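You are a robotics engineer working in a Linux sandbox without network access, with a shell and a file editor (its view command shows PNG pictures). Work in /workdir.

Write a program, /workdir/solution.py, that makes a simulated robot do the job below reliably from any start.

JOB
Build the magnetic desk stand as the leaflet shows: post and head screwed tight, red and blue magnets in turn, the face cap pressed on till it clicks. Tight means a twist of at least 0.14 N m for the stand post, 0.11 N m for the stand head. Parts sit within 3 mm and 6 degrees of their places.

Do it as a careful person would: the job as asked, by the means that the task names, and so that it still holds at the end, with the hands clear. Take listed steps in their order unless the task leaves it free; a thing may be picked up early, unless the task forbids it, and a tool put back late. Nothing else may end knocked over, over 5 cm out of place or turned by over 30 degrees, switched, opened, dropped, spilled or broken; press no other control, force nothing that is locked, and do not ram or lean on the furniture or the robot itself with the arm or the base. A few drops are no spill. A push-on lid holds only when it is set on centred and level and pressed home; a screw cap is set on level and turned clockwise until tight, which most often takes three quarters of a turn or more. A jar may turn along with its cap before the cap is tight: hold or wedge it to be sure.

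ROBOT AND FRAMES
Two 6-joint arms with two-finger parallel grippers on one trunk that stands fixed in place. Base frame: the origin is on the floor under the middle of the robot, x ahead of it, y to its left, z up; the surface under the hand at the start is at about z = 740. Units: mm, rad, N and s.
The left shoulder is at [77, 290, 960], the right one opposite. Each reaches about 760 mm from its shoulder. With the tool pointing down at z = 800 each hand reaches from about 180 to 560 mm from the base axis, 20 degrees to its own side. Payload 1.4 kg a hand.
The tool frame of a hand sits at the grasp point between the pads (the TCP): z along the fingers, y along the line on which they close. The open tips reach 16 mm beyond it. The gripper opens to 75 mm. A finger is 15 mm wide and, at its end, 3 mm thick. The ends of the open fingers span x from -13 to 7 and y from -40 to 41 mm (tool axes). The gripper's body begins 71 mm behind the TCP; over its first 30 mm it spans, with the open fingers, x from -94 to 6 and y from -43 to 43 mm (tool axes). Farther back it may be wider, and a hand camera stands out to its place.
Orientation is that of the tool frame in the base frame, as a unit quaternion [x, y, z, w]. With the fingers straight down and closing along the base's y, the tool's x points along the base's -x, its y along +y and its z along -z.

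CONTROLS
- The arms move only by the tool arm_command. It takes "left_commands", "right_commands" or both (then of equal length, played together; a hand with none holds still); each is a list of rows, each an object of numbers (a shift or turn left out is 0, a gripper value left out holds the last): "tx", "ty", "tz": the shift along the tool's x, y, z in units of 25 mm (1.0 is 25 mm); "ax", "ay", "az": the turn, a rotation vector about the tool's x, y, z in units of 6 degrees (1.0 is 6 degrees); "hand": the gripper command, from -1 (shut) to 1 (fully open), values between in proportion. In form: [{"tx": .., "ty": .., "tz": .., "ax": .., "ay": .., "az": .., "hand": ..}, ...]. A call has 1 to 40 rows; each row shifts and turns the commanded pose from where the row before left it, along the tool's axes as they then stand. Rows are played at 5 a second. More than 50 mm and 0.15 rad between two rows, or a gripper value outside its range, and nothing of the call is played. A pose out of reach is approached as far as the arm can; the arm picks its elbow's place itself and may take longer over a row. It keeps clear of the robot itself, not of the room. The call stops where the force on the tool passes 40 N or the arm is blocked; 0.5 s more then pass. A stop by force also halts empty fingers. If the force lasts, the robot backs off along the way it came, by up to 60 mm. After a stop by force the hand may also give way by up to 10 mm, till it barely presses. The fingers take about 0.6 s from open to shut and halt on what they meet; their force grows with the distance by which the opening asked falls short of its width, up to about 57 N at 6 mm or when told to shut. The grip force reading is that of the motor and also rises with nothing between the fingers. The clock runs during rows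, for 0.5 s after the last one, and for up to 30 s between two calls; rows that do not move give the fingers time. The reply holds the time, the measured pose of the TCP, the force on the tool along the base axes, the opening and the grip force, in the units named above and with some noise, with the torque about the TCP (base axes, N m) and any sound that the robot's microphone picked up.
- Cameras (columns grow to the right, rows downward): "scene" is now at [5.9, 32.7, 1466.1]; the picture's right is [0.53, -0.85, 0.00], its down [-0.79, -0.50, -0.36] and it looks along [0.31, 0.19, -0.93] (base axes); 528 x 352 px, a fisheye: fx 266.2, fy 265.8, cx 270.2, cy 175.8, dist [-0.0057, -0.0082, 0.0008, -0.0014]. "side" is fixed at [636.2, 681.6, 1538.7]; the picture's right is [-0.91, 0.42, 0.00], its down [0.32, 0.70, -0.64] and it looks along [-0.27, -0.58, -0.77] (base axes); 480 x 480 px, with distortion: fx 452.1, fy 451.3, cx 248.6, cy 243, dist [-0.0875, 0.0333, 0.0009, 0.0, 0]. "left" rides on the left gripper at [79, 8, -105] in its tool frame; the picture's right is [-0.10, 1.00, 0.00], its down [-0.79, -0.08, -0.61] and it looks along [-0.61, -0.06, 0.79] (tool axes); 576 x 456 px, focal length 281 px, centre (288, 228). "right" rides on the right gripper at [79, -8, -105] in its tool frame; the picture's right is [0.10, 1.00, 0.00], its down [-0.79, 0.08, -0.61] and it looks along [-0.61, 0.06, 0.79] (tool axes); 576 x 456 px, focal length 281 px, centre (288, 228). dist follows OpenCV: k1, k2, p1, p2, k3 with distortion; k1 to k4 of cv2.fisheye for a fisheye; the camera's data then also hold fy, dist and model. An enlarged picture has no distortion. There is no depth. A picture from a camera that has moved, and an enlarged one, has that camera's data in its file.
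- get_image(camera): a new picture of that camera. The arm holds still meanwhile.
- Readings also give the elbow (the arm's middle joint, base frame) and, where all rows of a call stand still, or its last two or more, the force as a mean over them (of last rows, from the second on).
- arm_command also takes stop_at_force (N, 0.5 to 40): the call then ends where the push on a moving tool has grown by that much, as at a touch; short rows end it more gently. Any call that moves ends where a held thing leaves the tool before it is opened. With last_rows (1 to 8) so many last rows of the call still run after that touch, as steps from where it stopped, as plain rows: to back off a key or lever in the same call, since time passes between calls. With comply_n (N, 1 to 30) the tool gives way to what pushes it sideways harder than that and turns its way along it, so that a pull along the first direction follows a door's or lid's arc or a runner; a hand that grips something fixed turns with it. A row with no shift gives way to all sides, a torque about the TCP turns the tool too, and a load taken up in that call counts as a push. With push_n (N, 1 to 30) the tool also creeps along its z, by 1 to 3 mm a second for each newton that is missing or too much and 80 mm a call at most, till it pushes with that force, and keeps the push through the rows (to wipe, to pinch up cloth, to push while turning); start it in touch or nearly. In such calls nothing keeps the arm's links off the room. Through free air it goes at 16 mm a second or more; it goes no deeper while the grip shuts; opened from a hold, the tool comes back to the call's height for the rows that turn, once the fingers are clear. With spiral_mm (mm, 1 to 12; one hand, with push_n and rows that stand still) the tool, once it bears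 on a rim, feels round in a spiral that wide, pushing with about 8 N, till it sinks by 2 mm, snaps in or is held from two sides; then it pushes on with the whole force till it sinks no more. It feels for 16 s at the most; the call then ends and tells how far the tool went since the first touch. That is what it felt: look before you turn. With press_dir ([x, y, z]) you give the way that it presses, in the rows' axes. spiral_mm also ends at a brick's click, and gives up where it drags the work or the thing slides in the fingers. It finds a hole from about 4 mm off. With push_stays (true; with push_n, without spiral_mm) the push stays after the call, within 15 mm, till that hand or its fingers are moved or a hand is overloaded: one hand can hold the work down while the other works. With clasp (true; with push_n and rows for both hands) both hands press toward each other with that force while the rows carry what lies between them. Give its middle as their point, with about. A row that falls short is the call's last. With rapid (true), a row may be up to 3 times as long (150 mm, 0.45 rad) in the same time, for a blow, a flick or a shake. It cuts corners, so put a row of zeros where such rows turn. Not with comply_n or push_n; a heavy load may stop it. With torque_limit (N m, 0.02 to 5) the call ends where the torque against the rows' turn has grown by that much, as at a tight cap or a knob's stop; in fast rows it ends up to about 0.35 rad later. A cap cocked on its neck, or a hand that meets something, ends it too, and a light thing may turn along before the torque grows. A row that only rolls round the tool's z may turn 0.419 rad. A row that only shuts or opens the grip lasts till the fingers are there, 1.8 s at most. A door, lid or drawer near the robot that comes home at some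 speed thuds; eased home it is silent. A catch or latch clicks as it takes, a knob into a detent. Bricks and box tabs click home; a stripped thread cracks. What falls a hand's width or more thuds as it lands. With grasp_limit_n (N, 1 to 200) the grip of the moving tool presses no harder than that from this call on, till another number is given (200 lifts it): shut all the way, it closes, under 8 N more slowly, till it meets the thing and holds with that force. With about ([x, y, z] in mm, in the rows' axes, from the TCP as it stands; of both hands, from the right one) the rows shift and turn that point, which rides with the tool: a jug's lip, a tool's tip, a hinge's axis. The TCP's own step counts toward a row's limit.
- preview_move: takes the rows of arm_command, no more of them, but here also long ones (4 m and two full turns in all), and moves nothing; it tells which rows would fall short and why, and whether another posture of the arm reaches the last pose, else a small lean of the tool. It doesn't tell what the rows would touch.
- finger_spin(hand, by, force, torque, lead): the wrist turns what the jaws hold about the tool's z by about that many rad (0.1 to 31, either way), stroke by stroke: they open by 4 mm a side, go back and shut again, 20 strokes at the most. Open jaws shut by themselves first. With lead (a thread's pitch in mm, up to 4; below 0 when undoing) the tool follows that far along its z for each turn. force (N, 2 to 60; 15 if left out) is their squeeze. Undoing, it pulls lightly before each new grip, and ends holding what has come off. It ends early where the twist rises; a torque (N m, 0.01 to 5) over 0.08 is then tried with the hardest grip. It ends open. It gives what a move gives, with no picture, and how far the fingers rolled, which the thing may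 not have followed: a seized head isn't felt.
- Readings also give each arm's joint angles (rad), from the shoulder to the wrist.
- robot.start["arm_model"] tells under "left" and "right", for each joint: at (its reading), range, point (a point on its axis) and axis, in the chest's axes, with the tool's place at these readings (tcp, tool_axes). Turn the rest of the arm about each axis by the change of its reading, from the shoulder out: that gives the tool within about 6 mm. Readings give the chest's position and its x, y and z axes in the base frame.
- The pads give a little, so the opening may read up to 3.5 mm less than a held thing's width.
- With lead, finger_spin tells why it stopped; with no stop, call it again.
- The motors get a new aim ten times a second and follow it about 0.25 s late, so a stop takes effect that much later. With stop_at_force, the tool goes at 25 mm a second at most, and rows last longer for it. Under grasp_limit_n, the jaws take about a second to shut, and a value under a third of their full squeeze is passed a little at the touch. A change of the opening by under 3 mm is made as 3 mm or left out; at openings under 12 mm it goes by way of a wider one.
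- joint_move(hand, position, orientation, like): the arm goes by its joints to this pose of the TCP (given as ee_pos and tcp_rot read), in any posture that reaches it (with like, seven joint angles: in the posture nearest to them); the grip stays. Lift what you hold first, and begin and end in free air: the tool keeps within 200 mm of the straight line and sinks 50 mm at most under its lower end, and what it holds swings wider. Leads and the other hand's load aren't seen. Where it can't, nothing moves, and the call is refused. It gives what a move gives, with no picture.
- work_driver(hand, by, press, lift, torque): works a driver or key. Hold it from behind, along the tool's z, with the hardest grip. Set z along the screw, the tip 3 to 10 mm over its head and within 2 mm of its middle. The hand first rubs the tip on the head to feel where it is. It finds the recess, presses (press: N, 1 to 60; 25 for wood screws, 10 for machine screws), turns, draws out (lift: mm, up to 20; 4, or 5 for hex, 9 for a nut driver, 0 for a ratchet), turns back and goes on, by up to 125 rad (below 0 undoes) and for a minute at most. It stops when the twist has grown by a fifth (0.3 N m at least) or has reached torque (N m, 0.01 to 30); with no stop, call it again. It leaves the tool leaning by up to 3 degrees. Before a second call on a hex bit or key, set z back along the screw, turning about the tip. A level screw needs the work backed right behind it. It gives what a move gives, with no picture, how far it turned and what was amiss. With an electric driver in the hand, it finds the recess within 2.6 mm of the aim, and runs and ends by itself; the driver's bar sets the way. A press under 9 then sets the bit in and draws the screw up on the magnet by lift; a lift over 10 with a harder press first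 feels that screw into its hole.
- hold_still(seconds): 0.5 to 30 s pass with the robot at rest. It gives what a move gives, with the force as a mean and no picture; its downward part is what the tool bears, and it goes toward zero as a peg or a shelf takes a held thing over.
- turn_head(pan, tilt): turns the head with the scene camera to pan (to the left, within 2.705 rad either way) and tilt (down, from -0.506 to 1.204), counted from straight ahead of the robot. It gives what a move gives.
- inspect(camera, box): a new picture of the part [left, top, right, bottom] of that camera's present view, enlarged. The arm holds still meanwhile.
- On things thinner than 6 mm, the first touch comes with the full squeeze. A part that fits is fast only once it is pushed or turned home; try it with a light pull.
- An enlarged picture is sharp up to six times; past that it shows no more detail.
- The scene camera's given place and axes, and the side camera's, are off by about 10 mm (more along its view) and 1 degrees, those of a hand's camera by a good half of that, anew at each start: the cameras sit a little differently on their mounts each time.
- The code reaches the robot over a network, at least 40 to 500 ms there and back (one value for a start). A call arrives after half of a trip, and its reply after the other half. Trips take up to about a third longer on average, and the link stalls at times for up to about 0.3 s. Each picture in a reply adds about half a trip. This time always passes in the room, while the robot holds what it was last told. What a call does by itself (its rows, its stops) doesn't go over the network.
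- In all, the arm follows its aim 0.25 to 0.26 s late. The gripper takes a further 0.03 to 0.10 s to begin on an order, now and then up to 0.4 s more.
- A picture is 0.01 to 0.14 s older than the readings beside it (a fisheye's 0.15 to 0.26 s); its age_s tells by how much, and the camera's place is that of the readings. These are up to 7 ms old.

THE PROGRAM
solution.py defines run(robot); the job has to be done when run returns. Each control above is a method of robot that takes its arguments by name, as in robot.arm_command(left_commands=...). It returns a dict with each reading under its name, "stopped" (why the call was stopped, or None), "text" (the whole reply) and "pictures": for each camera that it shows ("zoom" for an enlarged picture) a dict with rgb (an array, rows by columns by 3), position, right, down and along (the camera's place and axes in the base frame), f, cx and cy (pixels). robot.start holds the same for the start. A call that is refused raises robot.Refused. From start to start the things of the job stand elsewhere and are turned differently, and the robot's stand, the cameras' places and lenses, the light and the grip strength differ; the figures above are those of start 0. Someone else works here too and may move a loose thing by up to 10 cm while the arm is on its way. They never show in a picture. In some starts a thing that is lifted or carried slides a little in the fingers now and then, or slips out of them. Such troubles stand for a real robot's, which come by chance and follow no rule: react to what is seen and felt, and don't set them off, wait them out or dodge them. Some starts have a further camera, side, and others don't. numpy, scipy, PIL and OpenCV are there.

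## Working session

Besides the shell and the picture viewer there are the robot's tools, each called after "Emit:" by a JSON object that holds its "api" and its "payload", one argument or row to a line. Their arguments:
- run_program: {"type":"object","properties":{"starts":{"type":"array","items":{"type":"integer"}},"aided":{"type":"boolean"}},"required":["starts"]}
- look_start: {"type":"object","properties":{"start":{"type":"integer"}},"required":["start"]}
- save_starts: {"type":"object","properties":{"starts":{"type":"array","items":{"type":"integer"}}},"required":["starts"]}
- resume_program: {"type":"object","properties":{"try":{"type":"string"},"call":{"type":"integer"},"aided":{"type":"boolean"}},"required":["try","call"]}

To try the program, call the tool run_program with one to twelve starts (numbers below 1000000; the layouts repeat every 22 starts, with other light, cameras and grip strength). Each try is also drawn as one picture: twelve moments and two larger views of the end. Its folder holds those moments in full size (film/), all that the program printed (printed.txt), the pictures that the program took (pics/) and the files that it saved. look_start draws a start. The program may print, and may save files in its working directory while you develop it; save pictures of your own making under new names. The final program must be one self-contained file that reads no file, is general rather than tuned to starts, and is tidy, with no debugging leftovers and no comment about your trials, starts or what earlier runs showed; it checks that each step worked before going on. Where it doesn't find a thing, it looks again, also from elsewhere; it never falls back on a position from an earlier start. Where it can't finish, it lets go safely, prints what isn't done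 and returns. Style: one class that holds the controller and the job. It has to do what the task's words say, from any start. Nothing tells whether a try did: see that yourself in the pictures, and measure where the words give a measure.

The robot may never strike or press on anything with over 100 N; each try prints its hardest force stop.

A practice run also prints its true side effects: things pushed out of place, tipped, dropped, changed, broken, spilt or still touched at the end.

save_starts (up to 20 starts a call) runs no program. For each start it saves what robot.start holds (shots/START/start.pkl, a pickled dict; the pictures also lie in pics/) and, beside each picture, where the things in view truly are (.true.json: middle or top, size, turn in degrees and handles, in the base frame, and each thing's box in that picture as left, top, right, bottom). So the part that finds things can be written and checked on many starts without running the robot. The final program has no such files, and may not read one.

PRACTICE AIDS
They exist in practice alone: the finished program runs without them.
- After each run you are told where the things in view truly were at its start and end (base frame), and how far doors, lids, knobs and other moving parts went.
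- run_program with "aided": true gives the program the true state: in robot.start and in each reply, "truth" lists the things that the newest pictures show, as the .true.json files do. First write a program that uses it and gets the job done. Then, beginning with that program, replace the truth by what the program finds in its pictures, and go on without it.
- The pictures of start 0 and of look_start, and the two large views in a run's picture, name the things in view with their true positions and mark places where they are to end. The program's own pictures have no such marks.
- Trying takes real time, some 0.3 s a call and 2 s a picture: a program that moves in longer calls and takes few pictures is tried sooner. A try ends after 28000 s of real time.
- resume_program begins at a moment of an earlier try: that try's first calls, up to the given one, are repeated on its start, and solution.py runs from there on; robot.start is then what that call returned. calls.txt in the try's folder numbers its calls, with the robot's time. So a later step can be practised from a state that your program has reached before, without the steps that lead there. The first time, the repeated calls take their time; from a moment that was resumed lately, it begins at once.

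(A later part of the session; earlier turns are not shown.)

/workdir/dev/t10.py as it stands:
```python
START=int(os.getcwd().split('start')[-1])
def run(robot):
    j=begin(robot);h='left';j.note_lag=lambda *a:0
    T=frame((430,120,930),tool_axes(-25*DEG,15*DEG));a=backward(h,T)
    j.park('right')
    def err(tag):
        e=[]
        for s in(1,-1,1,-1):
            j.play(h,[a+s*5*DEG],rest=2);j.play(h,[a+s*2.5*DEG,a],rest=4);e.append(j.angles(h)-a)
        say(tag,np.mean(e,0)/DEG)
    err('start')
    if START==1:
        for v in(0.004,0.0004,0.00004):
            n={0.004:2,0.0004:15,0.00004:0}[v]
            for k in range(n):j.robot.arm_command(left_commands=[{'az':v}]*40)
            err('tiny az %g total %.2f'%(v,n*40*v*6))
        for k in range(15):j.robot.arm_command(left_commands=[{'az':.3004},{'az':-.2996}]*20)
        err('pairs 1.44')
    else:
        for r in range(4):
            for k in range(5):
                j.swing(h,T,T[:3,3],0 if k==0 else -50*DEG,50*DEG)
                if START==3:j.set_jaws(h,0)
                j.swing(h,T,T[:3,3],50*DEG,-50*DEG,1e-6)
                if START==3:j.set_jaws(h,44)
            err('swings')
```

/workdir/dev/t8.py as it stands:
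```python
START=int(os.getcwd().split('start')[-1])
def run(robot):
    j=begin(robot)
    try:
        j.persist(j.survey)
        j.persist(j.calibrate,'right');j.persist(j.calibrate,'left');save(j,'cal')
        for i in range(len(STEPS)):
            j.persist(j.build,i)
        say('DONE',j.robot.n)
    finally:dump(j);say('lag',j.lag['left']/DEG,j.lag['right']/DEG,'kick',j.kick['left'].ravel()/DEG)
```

```bash
cd /workdir && ls && wc -l src/* dev/base.py dev/t8.py dev/t10.py && cat build.sh
```

```text
__pycache__
build.sh
dev
pics
runs
shots
solution.py
src
start0
tools
v
   81 src/00_head.py
  331 src/10_geom.py
  132 src/15_parts.py
   94 src/20_arm.py
   98 src/25_find.py
  367 src/30_ctrl.py
  169 src/40_survey.py
  264 src/50_pick.py
  132 src/60_screw.py
   45 src/70_job.py
  114 dev/base.py
   10 dev/t8.py
   26 dev/t10.py
 1863 total
#!/bin/bash
# usage: build.sh [dev tail file]; without one builds the final program
cd /workdir
if [ -n "$1" ]; then cat src/[0-8]*.py "$@" > solution.py; else cat src/*.py > solution.py; fi
python3 -m py_compile solution.py
```

```bash
cd /workdir && cat src/00_head.py src/10_geom.py src/15_parts.py src/20_arm.py
```

```text
"""Builds the magnetic desk stand with two soft arms, steered by their hand cameras."""
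import collections
import functools
import itertools
import math

import cv2
import numpy as np
from scipy.optimize import least_squares
from scipy.spatial import ConvexHull
from scipy.spatial.transform import Rotation

Trouble = RuntimeError      # a step did not work out

DEG = math.pi / 180
UP = np.array([0.0, 0.0, 1.0])

# The arm (mm, rad). Joints: base, shoulder, elbow, wrist pitch, wrist swing, roll.
SIDE = {"left": 1, "right": -1}
UPPER_ARM, FOREARM, WRIST, TOOL = 264.0, (245.0, 60.0), 73.6, np.array([44.0, 0.0, 166.75])
JOINT_LOW = np.array([-2.0, -1.0, 0.45, -1.5, -1.45, -2.03])
JOINT_HIGH = np.array([2.0, 1.9, 2.75, 1.5, 1.45, 2.03])
DEAD_BAND = np.array([0.25, 1.27, 0.97, 0.72, 0.74, 0.78]) * DEG    # how far friction keeps a joint behind its aim
DROOP = np.array([0, 0.27, 0.22, 0, 0, 0]) * DEG                    # how far weight pulls it past its aim
SCATTER = np.array([0.2, 0.4, 0.45, 0.4, 0.2, 0.25]) * DEG          # how much the place where it sticks varies
AIM_DOUBT = np.diag(np.r_[2, 2, 2, np.array([0.3] * 3 + [0.1] * 6) * DEG] ** 2)
KICK = np.array([1.0, 1.9, 2.0, 1.3, 1.1, 1.3]) * DEG               # the shortest pulse of the aim that moves it
KICK_GAIN = np.array([0.4, 0.8, 0.8, 0.42, 0.32, 0.35])
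ALL_JOINTS = np.ones(6, bool)
ELBOW_STILL = np.array([1, 1, 0, 1, 1, 1], bool)
WRIST_JOINTS = np.array([0, 0, 0, 1, 1, 1], bool)
SHOULDER = np.array([0, 1, 0, 0, 0, 0], bool)
LIFTING_JOINTS = np.array([0, 1, 1, 0, 0, 0], bool)
STIFFNESS = np.array([80.0, 80.0, 80.0, 10.0, 10.0, 10.0])        # N m / rad
ARM_SPREAD = np.r_[12, 12, 7, np.array([0.8, 0.8, 2, 3, 3, 4, 3, 4, 0.7, 0.7, 0.7]) * DEG,
                   2.5, 1.5, 2.5, np.array([0.6, 0.6, 0.6]) * DEG]

SIGHTING = (0.8, 0.8, 0.5, 0.15, 0.15, 0.2)                          # what play in the joints adds (mm, degrees)
EDGE_WEIGHT = 0.25        # worth of one edge point, in 1 / px^2

# The bench (mm).
TABLE, MAT = 740.0, 752.0
PALLET = (150.0, 350.0)   # half sizes
REGION = (250, 470, 0)    # half sizes of where parts are looked for, about a point 35 mm behind the pallet's middle
PEGS = ((75, 135, 0), (75, -135, 0))
STOCK = {"foot": 1, "cover": 1, "head": 1, "cap": 1, "ballast": 2, "post": 1, "ring": 1, "red": 3, "blue": 3}
DECKS = {"foot": (50, 8.2), "cover": (50, 13), "head": (29.5, 23)}   # what can carry a thing: its radius and height

# Colours in Lab: the hues (degrees) between which each lies, and its least chroma.
COLOURS = {"mat": (160, 215, 13), "red": (5, 45, 26), "ring": (48, 95, 30), "blue": (262, 305, 20)}
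CLEAR_SHARE = {"foot": 0.65, "cover": 0.58, "head": 0.65, "cap": 0.62, "ballast": 0.85, "post": 0.55}

# How a part is held: its width, the fingertips' height over its bottom, the play on each side, the squeeze (N).
Grip = collections.namedtuple("Grip", "width height play squeeze")
GRIPS = {"ballast": Grip(54, 6, 7, 40), "cover": Grip(25, 15.5, 8, 40), "ring": Grip(24, 2.5, 7, 30),
         "post": Grip(20, 45, 8, 40), "head": Grip(59, 9, 7, 40), "red": Grip(12, 5, 5, 25),
         "blue": Grip(12, 5, 5, 25), "cap": Grip(59, 4, 7, 25)}

HEAD_RIM = 16.7           # the height at which the pads meet the head

# What is screwed: the fingertips' height on it, its height on its guide when home, and the twist (N m) it needs.
Screw = collections.namedtuple("Screw", "height home twist")
SCREWS = {"post": Screw(45, 44.3, 0.14), "head": Screw(6, 84.3, 0.11)}
CAP_TOP = 16.0

LEANS = {"red": (0, 12, 24), "blue": (0, 12, 24), "ring": (0, 15, 30, 45), "ballast": (0, 15, 30)}   # rights itself from
TIPS = np.array([1.5, 0, 14])   # the point between the fingertips, in the tool frame

# A way to move a part: the hand, its pitch and yaw on the part, and its yaw and the part's lean at the goal.
Way = collections.namedtuple("Way", "cost part pose hand pitch yaw final lean", defaults=[None] * 6)
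AWKWARD = 45

# The order of the leaflet: each part's kind, the part that guides it, and the height over that part's bottom at which
# it comes to rest. Over that rest: where it is clear of all, where it is lined up, where it meets its guide, and
# where it is past the last edge on which it could catch.
Step = collections.namedtuple("Step", "kind guide height clear hover entry inside")
STEPS = ([Step("ballast", "foot", 3.6, 9, 10, 4.4, 2.1)] * 2 +
         [Step("cover", "foot", 9.4, 47, 41, 35, 21), Step("ring", "foot", 34.3, 22, 26, 20, 6.5),
          Step("post", "foot", 50, 6, 11, 5, 2.7), Step("head", "post", 90, 6, 11, 5, 2.7)] +
         [Step("red", "head", 19, 12, 10, 4, 1.7)] * 3 + [Step("blue", "head", 19, 12, 10, 4, 1.7)] * 3 +
         [Step("cap", "head", 21, 10, 14, 3, 1.5)])

# ---------------------------------------------------------------- geometry

def unit(v):
    v = np.asarray(v, float)
    return v / (np.linalg.norm(v, axis=-1, keepdims=True) + 1e-12)


def rot_x(a):
    c, s = math.cos(a), math.sin(a)
    return np.array([[1, 0, 0], [0, c, -s], [0, s, c]])


def rot_y(a):
    c, s = math.cos(a), math.sin(a)
    return np.array([[c, 0, s], [0, 1, 0], [-s, 0, c]])


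def rot_z(a):
    c, s = math.cos(a), math.sin(a)
    return np.array([[c, -s, 0], [s, c, 0], [0, 0, 1]])


def rot_exp(w):
    return cv2.Rodrigues(np.asarray(w, float).reshape(3, 1))[0]


def rot_log(R):
    axis = np.array([R[2, 1] - R[1, 2], R[0, 2] - R[2, 0], R[1, 0] - R[0, 1]]) / 2
    sine = math.sqrt(axis @ axis)
    cosine = (R[0, 0] + R[1, 1] + R[2, 2] - 1) / 2
    if cosine < -0.99:
        return Rotation.from_matrix(R).as_rotvec()
    return axis * (math.atan2(sine, cosine) / sine if sine > 1e-12 else 1.0)


def rot_between(a, b):
    """The shortest turn that takes direction a to direction b."""
    a, b = unit(a), unit(b)
    axis = np.cross(a, b)
    return rot_exp(unit(axis) * math.atan2(np.linalg.norm(axis), a @ b))


def frame(p=(0, 0, 0), R=None):
    T = np.eye(4)
    T[:3, 3] = p
    if R is not None:
        T[:3, :3] = R
    return T


def inverse(T):
    return frame(-T[:3, :3].T @ T[:3, 3], T[:3, :3].T)


def apply(T, points):
    return np.asarray(points, float) @ T[:3, :3].T + T[:3, 3]


def nudged(T, xi):
    """T shifted by xi[:3] and turned by xi[3:], both along its own axes."""
    return T @ frame(xi[:3], rot_exp(xi[3:]))


def offset(A, B):
    """The xi with nudged(A, xi) == B."""
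    D = inverse(A) @ B
    return np.r_[D[:3, 3], rot_log(D[:3, :3])]


def shifted(T, d):
    return frame(T[:3, 3] + d, T[:3, :3])


def turned(T, R, about):
    return frame(about + R @ (T[:3, 3] - about), R @ T[:3, :3])


def heading(v):
    return math.atan2(v[1], v[0])


def wrap(a, period=2 * math.pi):
    return (a + period / 2) % period - period / 2


def tilt_of(T):
    return math.acos(min(1.0, max(-1.0, T[2, 2])))


# ---------------------------------------------------------------- shapes and their edges

def prism(r, z0, z1, x=0.0, y=0.0):
    """An upright cylinder as half-spaces n.p <= d."""
    a = np.arange(24) * math.pi / 12
    n = np.c_[np.cos(a), np.sin(a), 0 * a]
    return np.r_[np.c_[n, 0.985 * r - 0.1 + n @ (x, y, 0)], [[0, 0, 1, z1 - 0.1], [0, 0, -1, -z0 - 0.1]]]


def hull(points):
    planes = np.unique(ConvexHull(points).equations.round(6), axis=0)
    return planes * (1, 1, 1, -1)


def corners(lo, hi):
    return np.array(list(itertools.product(*zip(lo, hi))), float)


def rectangle(a, b, z, x=0.0):
    c = [(x - a, -b, z), (x + a, -b, z), (x + a, b, z), (x - a, b, z)]
    return [(c[i], c[(i + 1) % 4]) for i in range(4)]


def placed(solids, T):
    out = []
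    for s in solids:
        n = s[:, :3] @ T[:3, :3].T
        out.append(np.c_[n, s[:, 3] + n @ T[:3, 3]])
    return out


def joined(pieces):
    """One shape of several, each given with its pose."""
    return dict(pieces=pieces, exact=True, solids=[s for piece, T in pieces for s in placed(piece["solids"], T)])


def hidden(points, eye, solids):
    """Which points have one of the convex solids between them and the eye."""
    out = np.zeros(len(points), bool)
    for s in solids:
        room = s[:, 3] - points @ s[:, :3].T
        rate = (eye - points) @ s[:, :3].T
        t = room / np.where(np.abs(rate) < 1e-9, 1e-9, rate)
        enter = np.maximum(np.where(rate < 0, t, -np.inf).max(1), 0)
        leave = np.minimum(np.where(rate >= 0, t, np.inf).min(1), 1)
        out |= leave > enter
    return out


def outline(shape, eye, step):
    """Points and tangents of a shape's edges as seen from eye (all in the shape's axes)."""
    points, tangents = [], []
    for piece, T in shape.get("pieces", ()):
        own_points, own_tangents = outline(piece, apply(inverse(T), eye), step)
        points.append(apply(T, own_points))
        tangents.append(own_tangents @ T[:3, :3].T)
    for x, y, z, r, half in shape.get("circles", ()):
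        n = int(np.clip(2 * math.pi * r / step, 16, 120))
        a = heading(eye) + (np.arange(n) + 0.5) * 2 * math.pi / n
        a = a[half * (np.cos(a - heading(eye)) - r / math.hypot(eye[0], eye[1], 1)) >= 0]
        points.append(np.c_[x + r * np.cos(a), y + r * np.sin(a), z + 0 * a])
        tangents.append(np.c_[-np.sin(a), np.cos(a), 0 * a])
    lines = list(shape.get("lines", ()))
    for r, z0, z1 in shape.get("walls", ()):
        far = math.hypot(eye[0], eye[1])
        if far > 1.2 * r:
            for side in (-1, 1):
                a = heading(eye) + side * math.acos(r / far)
                lines.append(((r * math.cos(a), r * math.sin(a), z0), (r * math.cos(a), r * math.sin(a), z1)))
    for a, b in lines:
        a, b = np.array(a, float), np.array(b, float)
        n = int(np.clip(np.linalg.norm(b - a) / step, 2, 40))
        points.append(a + np.outer((np.arange(n) + 0.5) / n, b - a))
        tangents.append(np.tile(unit(b - a), (n, 1)))
    return np.vstack(points), np.vstack(tangents)


def project(view, points):
    q = (np.asarray(points, float) - view["pose"][:3, 3]) @ view["pose"][:3, :3]
    return q[..., :2] / np.maximum(q[..., 2:], 1e-3) * view["f"] + view["centre"]


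def sight(view, pixels):
    """Unit rays through pixels, in the base frame."""
    d = (np.asarray(pixels, float) - view["centre"]) / view["f"]
    return unit(np.concatenate([d, np.ones(d.shape[:-1] + (1,))], -1) @ view["pose"][:3, :3].T)


def on_level(view, pixels, z):
    eye, d = view["pose"][:3, 3], sight(view, pixels)
    return eye + d * ((z - eye[2]) / np.minimum(d[..., 2:], -1e-3))


def make_view(picture, pose):
    lab = cv2.cvtColor(picture["rgb"].astype(np.float32) / 255, cv2.COLOR_RGB2Lab)
    lab = cv2.GaussianBlur(lab, (0, 0), 0.9)
    grain = float(np.median(np.linalg.norm(lab[:, 2:] - lab[:, :-2], axis=2))) / 2
    return {"rgb": picture["rgb"], "lab": lab, "grain": max(grain, 0.12), "pose": pose, "f": picture["f"],
            "centre": np.array([picture["cx"], picture["cy"]]) - 0.5, "screens": []}


def seen_edges(view, shape, T, spacing=5.0):
    """The edge points of a shape at pose T that the view should show, with their normals in the picture."""
    eye = view["pose"][:3, 3]
    own_eye = apply(inverse(T), eye)
    points, tangents = outline(shape, own_eye, spacing * np.linalg.norm(own_eye) / view["f"])
    world = apply(T, points)
    px = project(view, world)
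    along = project(view, apply(T, points + 0.1 * tangents)) - px
    height, width = view["lab"].shape[:2]
    keep = (px > 4).all(1) & (px < (width - 5, height - 5)).all(1)
    keep &= ~hidden(points, own_eye, shape.get("solids", ())) & ~hidden(world, eye, view["screens"])
    along = unit(along[keep])
    return points[keep], px[keep], np.c_[-along[:, 1], along[:, 0]]


def probe_edges(view, px, normals, reach):
    """For each point, the step along its normal to the likeliest edge, and how clear that edge is (0 to 1)."""
    s = np.arange(-math.ceil(reach) - 2, math.ceil(reach) + 3, dtype=np.float32)
    along = np.c_[normals[:, 1], -normals[:, 0]]
    profile = 0
    for side in (-1.5, 0, 1.5):
        grid = ((px + side * along)[:, None] + normals[:, None] * s[:, None]).astype(np.float32)
        profile = profile + cv2.remap(view["lab"], grid, None, cv2.INTER_LINEAR, borderMode=cv2.BORDER_REPLICATE)
    slope = np.linalg.norm(profile[:, 2:] - profile[:, :-2], axis=2) / 6
    before, mid, after = slope[:, :-2], slope[:, 1:-1], slope[:, 2:]
    peak = (mid >= before) & (mid > after)
    at = s[2:-2] + 0.5 * (before - after) / np.minimum(before - 2 * mid + after, -1e-6) * peak
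    clear = peak * mid ** 2 / (mid ** 2 + (4 * view["grain"]) ** 2)
    best = np.argmax(clear * mid ** 0.3 * np.exp(-(at / reach) ** 2), axis=1)
    rows = np.arange(len(px))
    return at[rows, best], clear[rows, best]


def edge_rates(view, T, points, normals):
    """Where a shape's points show, and how far they move along their normals as the shape is nudged."""
    C = inverse(view["pose"]) @ T
    q = apply(C, points)
    flat = q[:, :2] / q[:, 2:]
    push = np.c_[normals, -(normals * flat).sum(1)] * view["f"] / q[:, 2:] @ C[:3, :3]
    return flat * view["f"] + view["centre"], np.c_[push, np.cross(points, push)]


def fit_shape(view, shape, T, prior, reaches=(10, 6, 4, 2.5, 2)):
    """Pull a shape's edges onto the picture's edges.

    prior is (pose, information) about the shape's own axes. Returns the pose, the information that the picture
    alone gives, and the share of the edges that were found. Rounded edges make a part look a little larger or
    smaller, and so nearer or farther, than it is; the fit allows for that."""
    depth = np.r_[(T[:3, 3] - view["pose"][:3, 3]) @ T[:3, :3], 0, 0, 0] * (0.003 if shape.get("exact") else 0.01)
    loose = loosened(prior[1], np.outer(depth, depth))
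    for reach in reaches:
        points, px, normals = seen_edges(view, shape, T)
        if len(points) < 12:
            return T, np.zeros((6, 6)), 0.0
        step, clear = probe_edges(view, px, normals, reach)
        goal = px + normals * step[:, None]
        for _ in range(3):
            px, J = edge_rates(view, T, points, normals)
            miss = ((goal - px) * normals).sum(1)
            weight = clear / (1 + (miss / (0.3 * reach)) ** 2) ** 2 * EDGE_WEIGHT
            info = J.T @ (J * weight[:, None])
            T = nudged(T, np.linalg.solve(info + loose, J.T @ (weight * miss) + loose @ offset(T, prior[0])))
    share = float(np.sum(clear * np.exp(-(miss / 1.5) ** 2))) / max(len(miss), 24)
    return nudged(T, depth * (depth @ loose @ offset(T, prior[0]))), loosened(info, np.outer(depth, depth)), share


def loosened(info, variance):
    return np.linalg.inv(np.linalg.inv(info + spread(*[300] * 6)) + variance)


def grown(image, radius):
    return cv2.dilate(image, cv2.getStructuringElement(cv2.MORPH_ELLIPSE, (2 * int(radius) + 1,) * 2))


def edge_maps(view, slack):
    """For 12 directions, how clear an edge across that direction lies within slack pixels."""
    if "edges" not in view:
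        gx, gy = (cv2.Sobel(view["lab"], cv2.CV_32F, i, 1 - i, scale=1 / 8) for i in (1, 0))
        xx, xy, yy = (gx * gx).sum(2), (gx * gy).sum(2), (gy * gy).sum(2)
        view["edges"] = []
        for a in np.arange(12) * math.pi / 12:
            c, s = math.cos(a), math.sin(a)
            across = np.maximum(c * c * xx + 2 * c * s * xy + s * s * yy, 0)
            power = np.maximum(np.sqrt(across) - 2 * np.sqrt(np.maximum(xx + yy - across, 0)), 0)
            power = cv2.GaussianBlur(power, (0, 0), 1.0) ** 2
            view["edges"].append(power / (power + (3 * view["grain"]) ** 2))
    if view.get("slack") != slack:
        view["slack"] = slack
        view["maps"] = np.stack([cv2.GaussianBlur(grown(m, slack), (0, 0), 0.5 * slack) for m in view["edges"]])
    return view["maps"]


def best_shifts(view, maps, shape, poses, shifts, apart, count):
    """Try each pose at each shift; returns for each pose the best few (score, pose, shift), apart pixels apart."""
    height, width = maps.shape[1:]
    found = []
    for T in poses:
        points, _, normals = seen_edges(view, shape, T, spacing=9.0)
        if len(points) < 8:
            continue
        pick = np.linspace(0, len(points) - 1, min(len(points), 70)).astype(int)
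        bins = np.round(np.arctan2(normals[pick, 1], normals[pick, 0]) * 12 / math.pi).astype(int) % 12
        px = np.round(project(view, apply(T, points[pick]) + shifts[:, None])).astype(int)
        score = maps[bins, px[..., 1].clip(0, height - 1), px[..., 0].clip(0, width - 1)].mean(1)
        middle = px.mean(1)
        for _ in range(count):
            i = int(np.argmax(score))
            found.append((score[i], T, shifts[i]))
            score[np.linalg.norm(middle - middle[i], axis=1) < apart] = -1
    return found


def scan_shape(view, shape, poses, shifts, slack, count):
    """The best few (pose, shift) of all poses at all shifts."""
    found = best_shifts(view, edge_maps(view, slack), shape, poses, shifts, 3 * slack, count)
    return [(T, shift) for _, T, shift in sorted(found, key=lambda f: -f[0])[:count]]


def find_shape(view, shape, poses, doubt, info, deep=0, slack=None):
    """Search for a shape within doubt mm of some poses, across the line of sight, and fit it with info as prior."""
    to_it = poses[0][:3, 3] - view["pose"][:3, 3]
    pixel = np.linalg.norm(to_it) / view["f"]
    slack = slack or int(np.clip(doubt / pixel / 20, 3, 7))
    shifts = lattice((doubt, doubt, deep), (slack * pixel, slack * pixel, max(deep / 2, 1))) @ rot_between(UP, -to_it).T
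    guesses = [(poses[0], np.zeros(3))] + scan_shape(view, shape, poses, shifts, slack, 4)
    reaches = (3 * slack, 2 * slack, min(5, 2 * slack), min(3.5, 2 * slack), 2.5, 2)
    return max((fit_shape(view, shape, shifted(T, shift), (T, info), reaches) for T, shift in guesses),
               key=lambda fit: fit[2])


def spread(*sigmas):
    """An information matrix from six spreads: three in mm, three in degrees."""
    return np.diag(np.r_[sigmas[:3], np.radians(sigmas[3:])] ** -2.0)


def lattice(half, step):
    """Shifts on a grid of the given half-widths and steps along x, y and z."""
    axes = [np.arange(-int(h / s), int(h / s) + 1) * s for h, s in zip(half, np.broadcast_to(step, 3))]
    return np.stack(np.meshgrid(*axes), -1).reshape(-1, 3)


# ---------------------------------------------------------------- the parts and the gripper

def turned_shape(rims, walls, body, near=(), far=(), holes=(), lines=(), exact=False):
    """A round part: its rims (z, r), some of which show only on the near or the far side, the walls whose
    sides show (r, z0, z1), its bulk (r, z0, z1) and its holes (x, y, z, r)."""
    circles = [(0, 0, z, r, half) for half, group in ((0, rims), (1, near), (-1, far)) for z, r in group]
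    return dict(circles=circles + [(*hole, 0) for hole in holes], walls=walls, lines=lines, exact=exact,
                solids=[prism(*b) for b in body])


POCKETS = [(18.12 * math.cos(a), 18.12 * math.sin(a)) for a in np.arange(6) * math.pi / 3]
MAGNET = turned_shape([(12, 5.2), (11.15, 6), (0.75, 6), (0, 5.2)], [(6, 1, 11)], [(6, 0.9, 11), (5, 0, 12)])
SHAPES = {
    "foot": turned_shape([(8.2, 50), (0, 50), (18.2, 8.9), (8.2, 8.9), (54.3, 3)], [(4, 18, 52), (8.9, 8, 18)],
                         [(50, 0, 8), (8.9, 8, 18), (4, 18, 52.5)],
                         lines=rectangle(10.75, 27.75, 8.2, 23) + rectangle(10.75, 27.75, 8.2, -23), exact=True),
    "ballast": dict(lines=rectangle(9.5, 26.7, 14.9) + rectangle(9.8, 26.8, 0.4),
                    solids=[hull(corners((-9.7, -26.7, 0), (9.7, 26.7, 14.3)))]),
    "cover": turned_shape([(0, 50), (24.6, 12.5), (13, 12.5), (24.6, 5.1)], [(12.5, 13, 24)],
                          [(50, 0.2, 10), (48.8, 9, 12.6), (12.3, 12, 24.3)], near=[(13, 48.8)], far=[(12.65, 49.45)]),
    "ring": turned_shape([(10, 11.33), (9.33, 12), (0.67, 12), (9.33, 4.57)], [(12, 1, 9)], [(12, 0.7, 9.3)]),
    "post": turned_shape([(84.3, 9.8), (0, 10), (94.6, 3)], [(10, 0, 83), (4, 85, 92)],
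                         [(10, 0.2, 83.8), (3.9, 83, 93.3)]),
    "head": turned_shape([(23, 26.5), (19.05, 29.5), (19.05, 26.5), (14.45, 29.5), (0, 10)], [],
                         [(26.5, 19.3, 22.9), (29.5, 14.7, 18.8), (10, 0, 15)],
                         holes=[(x, y, 23, 6.48) for x, y in POCKETS], exact=True),
    "red": MAGNET,
    "blue": MAGNET,
    "cap": turned_shape([(0, 29.5)], [(29.5, 0, 13)], [(29.5, 0.2, 13), (26.5, 0, 15.7)],
                        near=[(12, 29.5), (14.9, 26.8)], far=[(16, 26.8), (14.7, 29.4)]),
}
MAT_SHAPE = dict(lines=rectangle(PALLET[0] - 4, PALLET[1] - 4, 0), exact=True)
LEAFLET = dict(lines=[((0, -210, 3), (0, 210, 3))] + [((0, y, 3), (45, y, 65)) for y in (-210, 210)])
LEAFLET_BULK = np.array([(x, y, z) for y in (-215, 215) for x, z in ((-4, 0), (-4, 5), (185, 270), (250, 0))], float)


def finger_point(width, side, x, z, depth=1.0):
    """A point of a finger in the tool frame; depth runs from its pad (0) to its back (1)."""
    thickness = 2.9 + 0.178 * (16 - z) + 0.25 * min(max(-14 - z, 0), 35)
    return x, side * (width / 2 + depth * thickness), z


def finger_back(z):
    return -4 - 0.886 * (16 - z)


def finger_shape(width):
    """The edges of both fingertips that the hand's camera sees against the mat."""
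    lines = []
    for side in (-1, 1):
        ends = (((7, 15.3, 1), (7, -12, 1)), ((7, 16.25, 0.27), (7, 16.25, 0.9)), ((7, 16, 0), (-4, 16, 0)),
                ((-4, 16, 0), (finger_back(0), 0, 0)))
        lines += [[finger_point(width, side, *end) for end in pair] for pair in ends]
    return dict(lines=lines, exact=True)


def finger_solids(width):
    return [hull([finger_point(width - 0.6, side, x, z, depth) for z in zs for x in (7.3, finger_back(z) - 0.3)
                  for depth in (0, 1.2)]) for side in (-1, 1) for zs in ((16.5, -14), (-14, -71))]


@functools.lru_cache(maxsize=None)
def gripper_balls(width):
    """Balls (x, y, z, r) in the tool frame that cover the fingers, the gripper's body and its camera."""
    balls = []
    for z, step, r in [(z, 3, 0) for z in (16, 13, 10, 7, 4)] + [(z, 7, 1) for z in (0, -6, -12, -20)] + \
                      [(z, 14, 4) for z in (-32, -45, -58)]:
        for x in np.linspace(7, finger_back(z), int((7 - finger_back(z)) / step) + 2):
            balls += [(*finger_point(width, side, x, z, depth), r) for side in (-1, 1) for depth in (0, 1)]
    balls += [(*p, 12) for p in lattice((45, 36, 18), 18 - 1e-6) + (-42, 0, -99)]
    balls += [(x, y, z, 16) for x, z in ((82, -108), (55, -116), (28, -120), (0, -124)) for y in (-8, 8)]
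    balls += [(-TOOL[0], 0, z, 33) for z in (-120, -145, -170, -195)]
    return np.array(balls)


@functools.lru_cache(maxsize=None)
def part_balls(kind):
    points, _ = outline(SHAPES[kind], np.array([500.0, 0, 0]), 8)
    return np.c_[points, np.zeros(len(points))]


def moved_balls(T, balls):
    return np.c_[apply(T, balls[:, :3]), balls[:, 3]]


def gaps(balls, solids):
    """The least room between some balls and each of some convex solids; above 30 mm it is only an estimate."""
    points = np.ascontiguousarray(balls[:, :3].T)
    low, high = (balls[:, :3] - balls[:, 3:]).min(0), (balls[:, :3] + balls[:, 3:]).max(0)
    rough = [(s[:, :3] @ (low + high) / 2 - np.abs(s[:, :3]) @ (high - low) / 2 - s[:, 3]).max() for s in solids]
    return np.array([far if far > 30 else ((s[:, :3] @ points - s[:, 3:]).max(0) - balls[:, 3]).min()
                     for s, far in zip(solids, rough)])


def clearance(balls, solids):
    return gaps(balls, solids).min(initial=1e3)


def part_points(kind, T):
    return apply(T, part_balls(kind)[:, :3])


def grip_pose(kind, yaw, pitch, height=None):
    """Where the tool holds a part, in the part's axes."""
    R, height = tool_axes(yaw, pitch), GRIPS[kind].height if height is None else height
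    lowest = min((R @ (x, 0, 16))[2] for x in (-4, 7))
    x, y, _ = R @ (1.5 + 3.5 * pitch, 0, 16)
    ahead = (HEAD_RIM - height - 2) * math.tan(pitch - 20 * DEG) if kind == "head" else 0
    return frame(rot_z(yaw) @ (ahead, 0, height - lowest) - (x, y, 0), R)


def tipped(kind, pose, yaw, lean):
    """A part standing at pose, tipped over its lower edge about the line on which a grip at yaw closes."""
    edge = rot_z(yaw) @ (np.sign(lean) * part_balls(kind)[:, 0].max(), 0, 0)
    return pose @ turned(np.eye(4), rot_z(yaw) @ rot_y(lean) @ rot_z(-yaw), edge)


def namings(kind, pose):
    """A part that looks the same upside down has two poses. Returns those that are not head down."""
    poses = [pose]
    if kind in ("ballast", "ring", "red", "blue"):
        poses.append(turned(pose, rot_exp(pose[:3, 1] * math.pi), middle_of(kind, pose)))
    return [T for T in poses if T[2, 2] > -0.5]


def like(kind, pose, old):
    """Of the poses that describe the same lie of a part, the one nearest to old."""
    pose = max(namings(kind, pose) or [pose], key=lambda T: T[:3, 2] @ old[:3, 2])
    period = {"ballast": math.pi, "head": math.pi / 3}.get(kind, 1e-6)
    turn = heading((pose[:3, :3].T @ rot_between(old[:3, 2], pose[:3, 2]) @ old[:3, :3])[:, 0])
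    return pose @ frame(R=rot_z(turn - wrap(turn, period)))

# ---------------------------------------------------------------- the arm

BODY = [hull(corners((-300, -700, 0), (172, 700, 865))), prism(80, 0, 1005, 51, 300), prism(80, 0, 1005, 51, -300)]


def arm_base(hand):
    return np.array([60.0, 300.0 * SIDE[hand], 960.0])


def chain(hand, a):
    """The tool pose and the six joint axes (points, directions) at joint angles a."""
    base = arm_base(hand)
    R0 = rot_z(a[0])
    shoulder = base + 20 * R0[:, 0]
    elbow = shoulder + R0 @ rot_y(a[1]) @ (0, 0, UPPER_ARM)
    wrist = elbow + R0 @ rot_y(a[1] + a[2]) @ (-FOREARM[1], 0, FOREARM[0])
    R3 = R0 @ rot_y(a[1] + a[2] + a[3])
    knuckle = wrist + WRIST * R3[:, 2]
    R = R3 @ rot_x(-a[4]) @ rot_z(a[5])
    points = np.array([base, shoulder, elbow, wrist, knuckle, knuckle])
    axes = np.array([R0[:, 2], R0[:, 1], R0[:, 1], R0[:, 1], -R3[:, 0], R[:, 2]])
    return frame(knuckle + R @ TOOL, R), points, axes


def forward(hand, a):
    return chain(hand, a)[0]


def jacobian(hand, a, point=None):
    """How a point on the tool shifts (mm) and the tool turns (rad) with each joint."""
    T, points, axes = chain(hand, a)
    return np.r_[np.cross(axes, (T[:3, 3] if point is None else point) - points).T, axes.T]


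def backward(hand, T):
    """The joint angles for tool pose T; where the arm is too short, they stretch it."""
    R = T[:3, :3]
    w = T[:3, 3] - R @ TOOL - arm_base(hand)
    a0 = heading(w)
    local = rot_z(-a0) @ R
    a4 = math.asin(np.clip(local[1, 2], -1, 1))
    pitch = math.atan2(local[0, 2], local[2, 2]) % (2 * math.pi)
    a5 = heading((rot_y(pitch) @ rot_x(-a4)).T @ local[:, 0])
    out = math.hypot(w[0], w[1]) - 20 - WRIST * math.sin(pitch)
    up = w[2] - WRIST * math.cos(pitch)
    fore = math.hypot(*FOREARM)
    c = (out * out + up * up - UPPER_ARM ** 2 - fore ** 2) / (2 * UPPER_ARM * fore)
    c = min(max(c, -1.0), 1.0)
    bend = math.acos(c)
    a1 = math.atan2(out, up) - math.atan2(fore * math.sin(bend), UPPER_ARM + fore * c)
    a2 = bend + math.atan2(FOREARM[1], FOREARM[0])
    return np.array([a0, a1, a2, pitch - a1 - a2, a4, a5])


def levers(a):
    """How far out the wrist is from the shoulder, the elbow and the wrist's pitch joint."""
    forearm = FOREARM[0] * math.sin(a[1] + a[2]) - FOREARM[1] * math.cos(a[1] + a[2])
    return np.cumsum([WRIST * math.sin(a[1] + a[2] + a[3]), forearm, UPPER_ARM * math.sin(a[1])])[::-1]


def sag(a, x):
    """How far the arm's own weight bends each joint beyond its reading."""
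    return np.r_[0, x[11:14] * levers(a) / 500, 0, 0]


def burden(a):
    """By what factor the arm's own weight changes each joint's friction."""
    return np.r_[1, 0.24 + abs(levers(a)[0]) / 500, 1, 1, 1, 1]


def arm_balls(hand, a, width):
    """Balls in the tool frame that cover the gripper, the wrist and the forearm."""
    T, points, axes = chain(hand, a)
    balls = [(*(points[4] + out * axes[4]), 36) for out in (45, 72)]
    balls += [(*p, 42) for p in np.linspace(points[3], points[2], 6)]
    return np.r_[gripper_balls(round(width)), moved_balls(inverse(T), np.array(balls))]


def body_room(hand, a, width):
    """The room between the gripper and the robot's own body, of which the robot keeps it clear."""
    return clearance(moved_balls(forward(hand, a), gripper_balls(round(width))), BODY)


def true_pose(hand, a, x):
    """The tool pose at read angles a, given the arm's errors x: base, joint zeros, sag and hand."""
    T = forward(hand, a + x[5:11] + sag(a, x))
    return nudged(shifted(turned(T, rot_exp((x[3], x[4], 0)), arm_base(hand)), x[:3]), x[14:20])


def tool_axes(yaw, pitch):
    """The tool with its pads closing level, facing along yaw, its tips leaning forward by pitch."""
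    return rot_z(yaw) @ np.diag([-1.0, 1.0, -1.0]) @ rot_y(-pitch)
```

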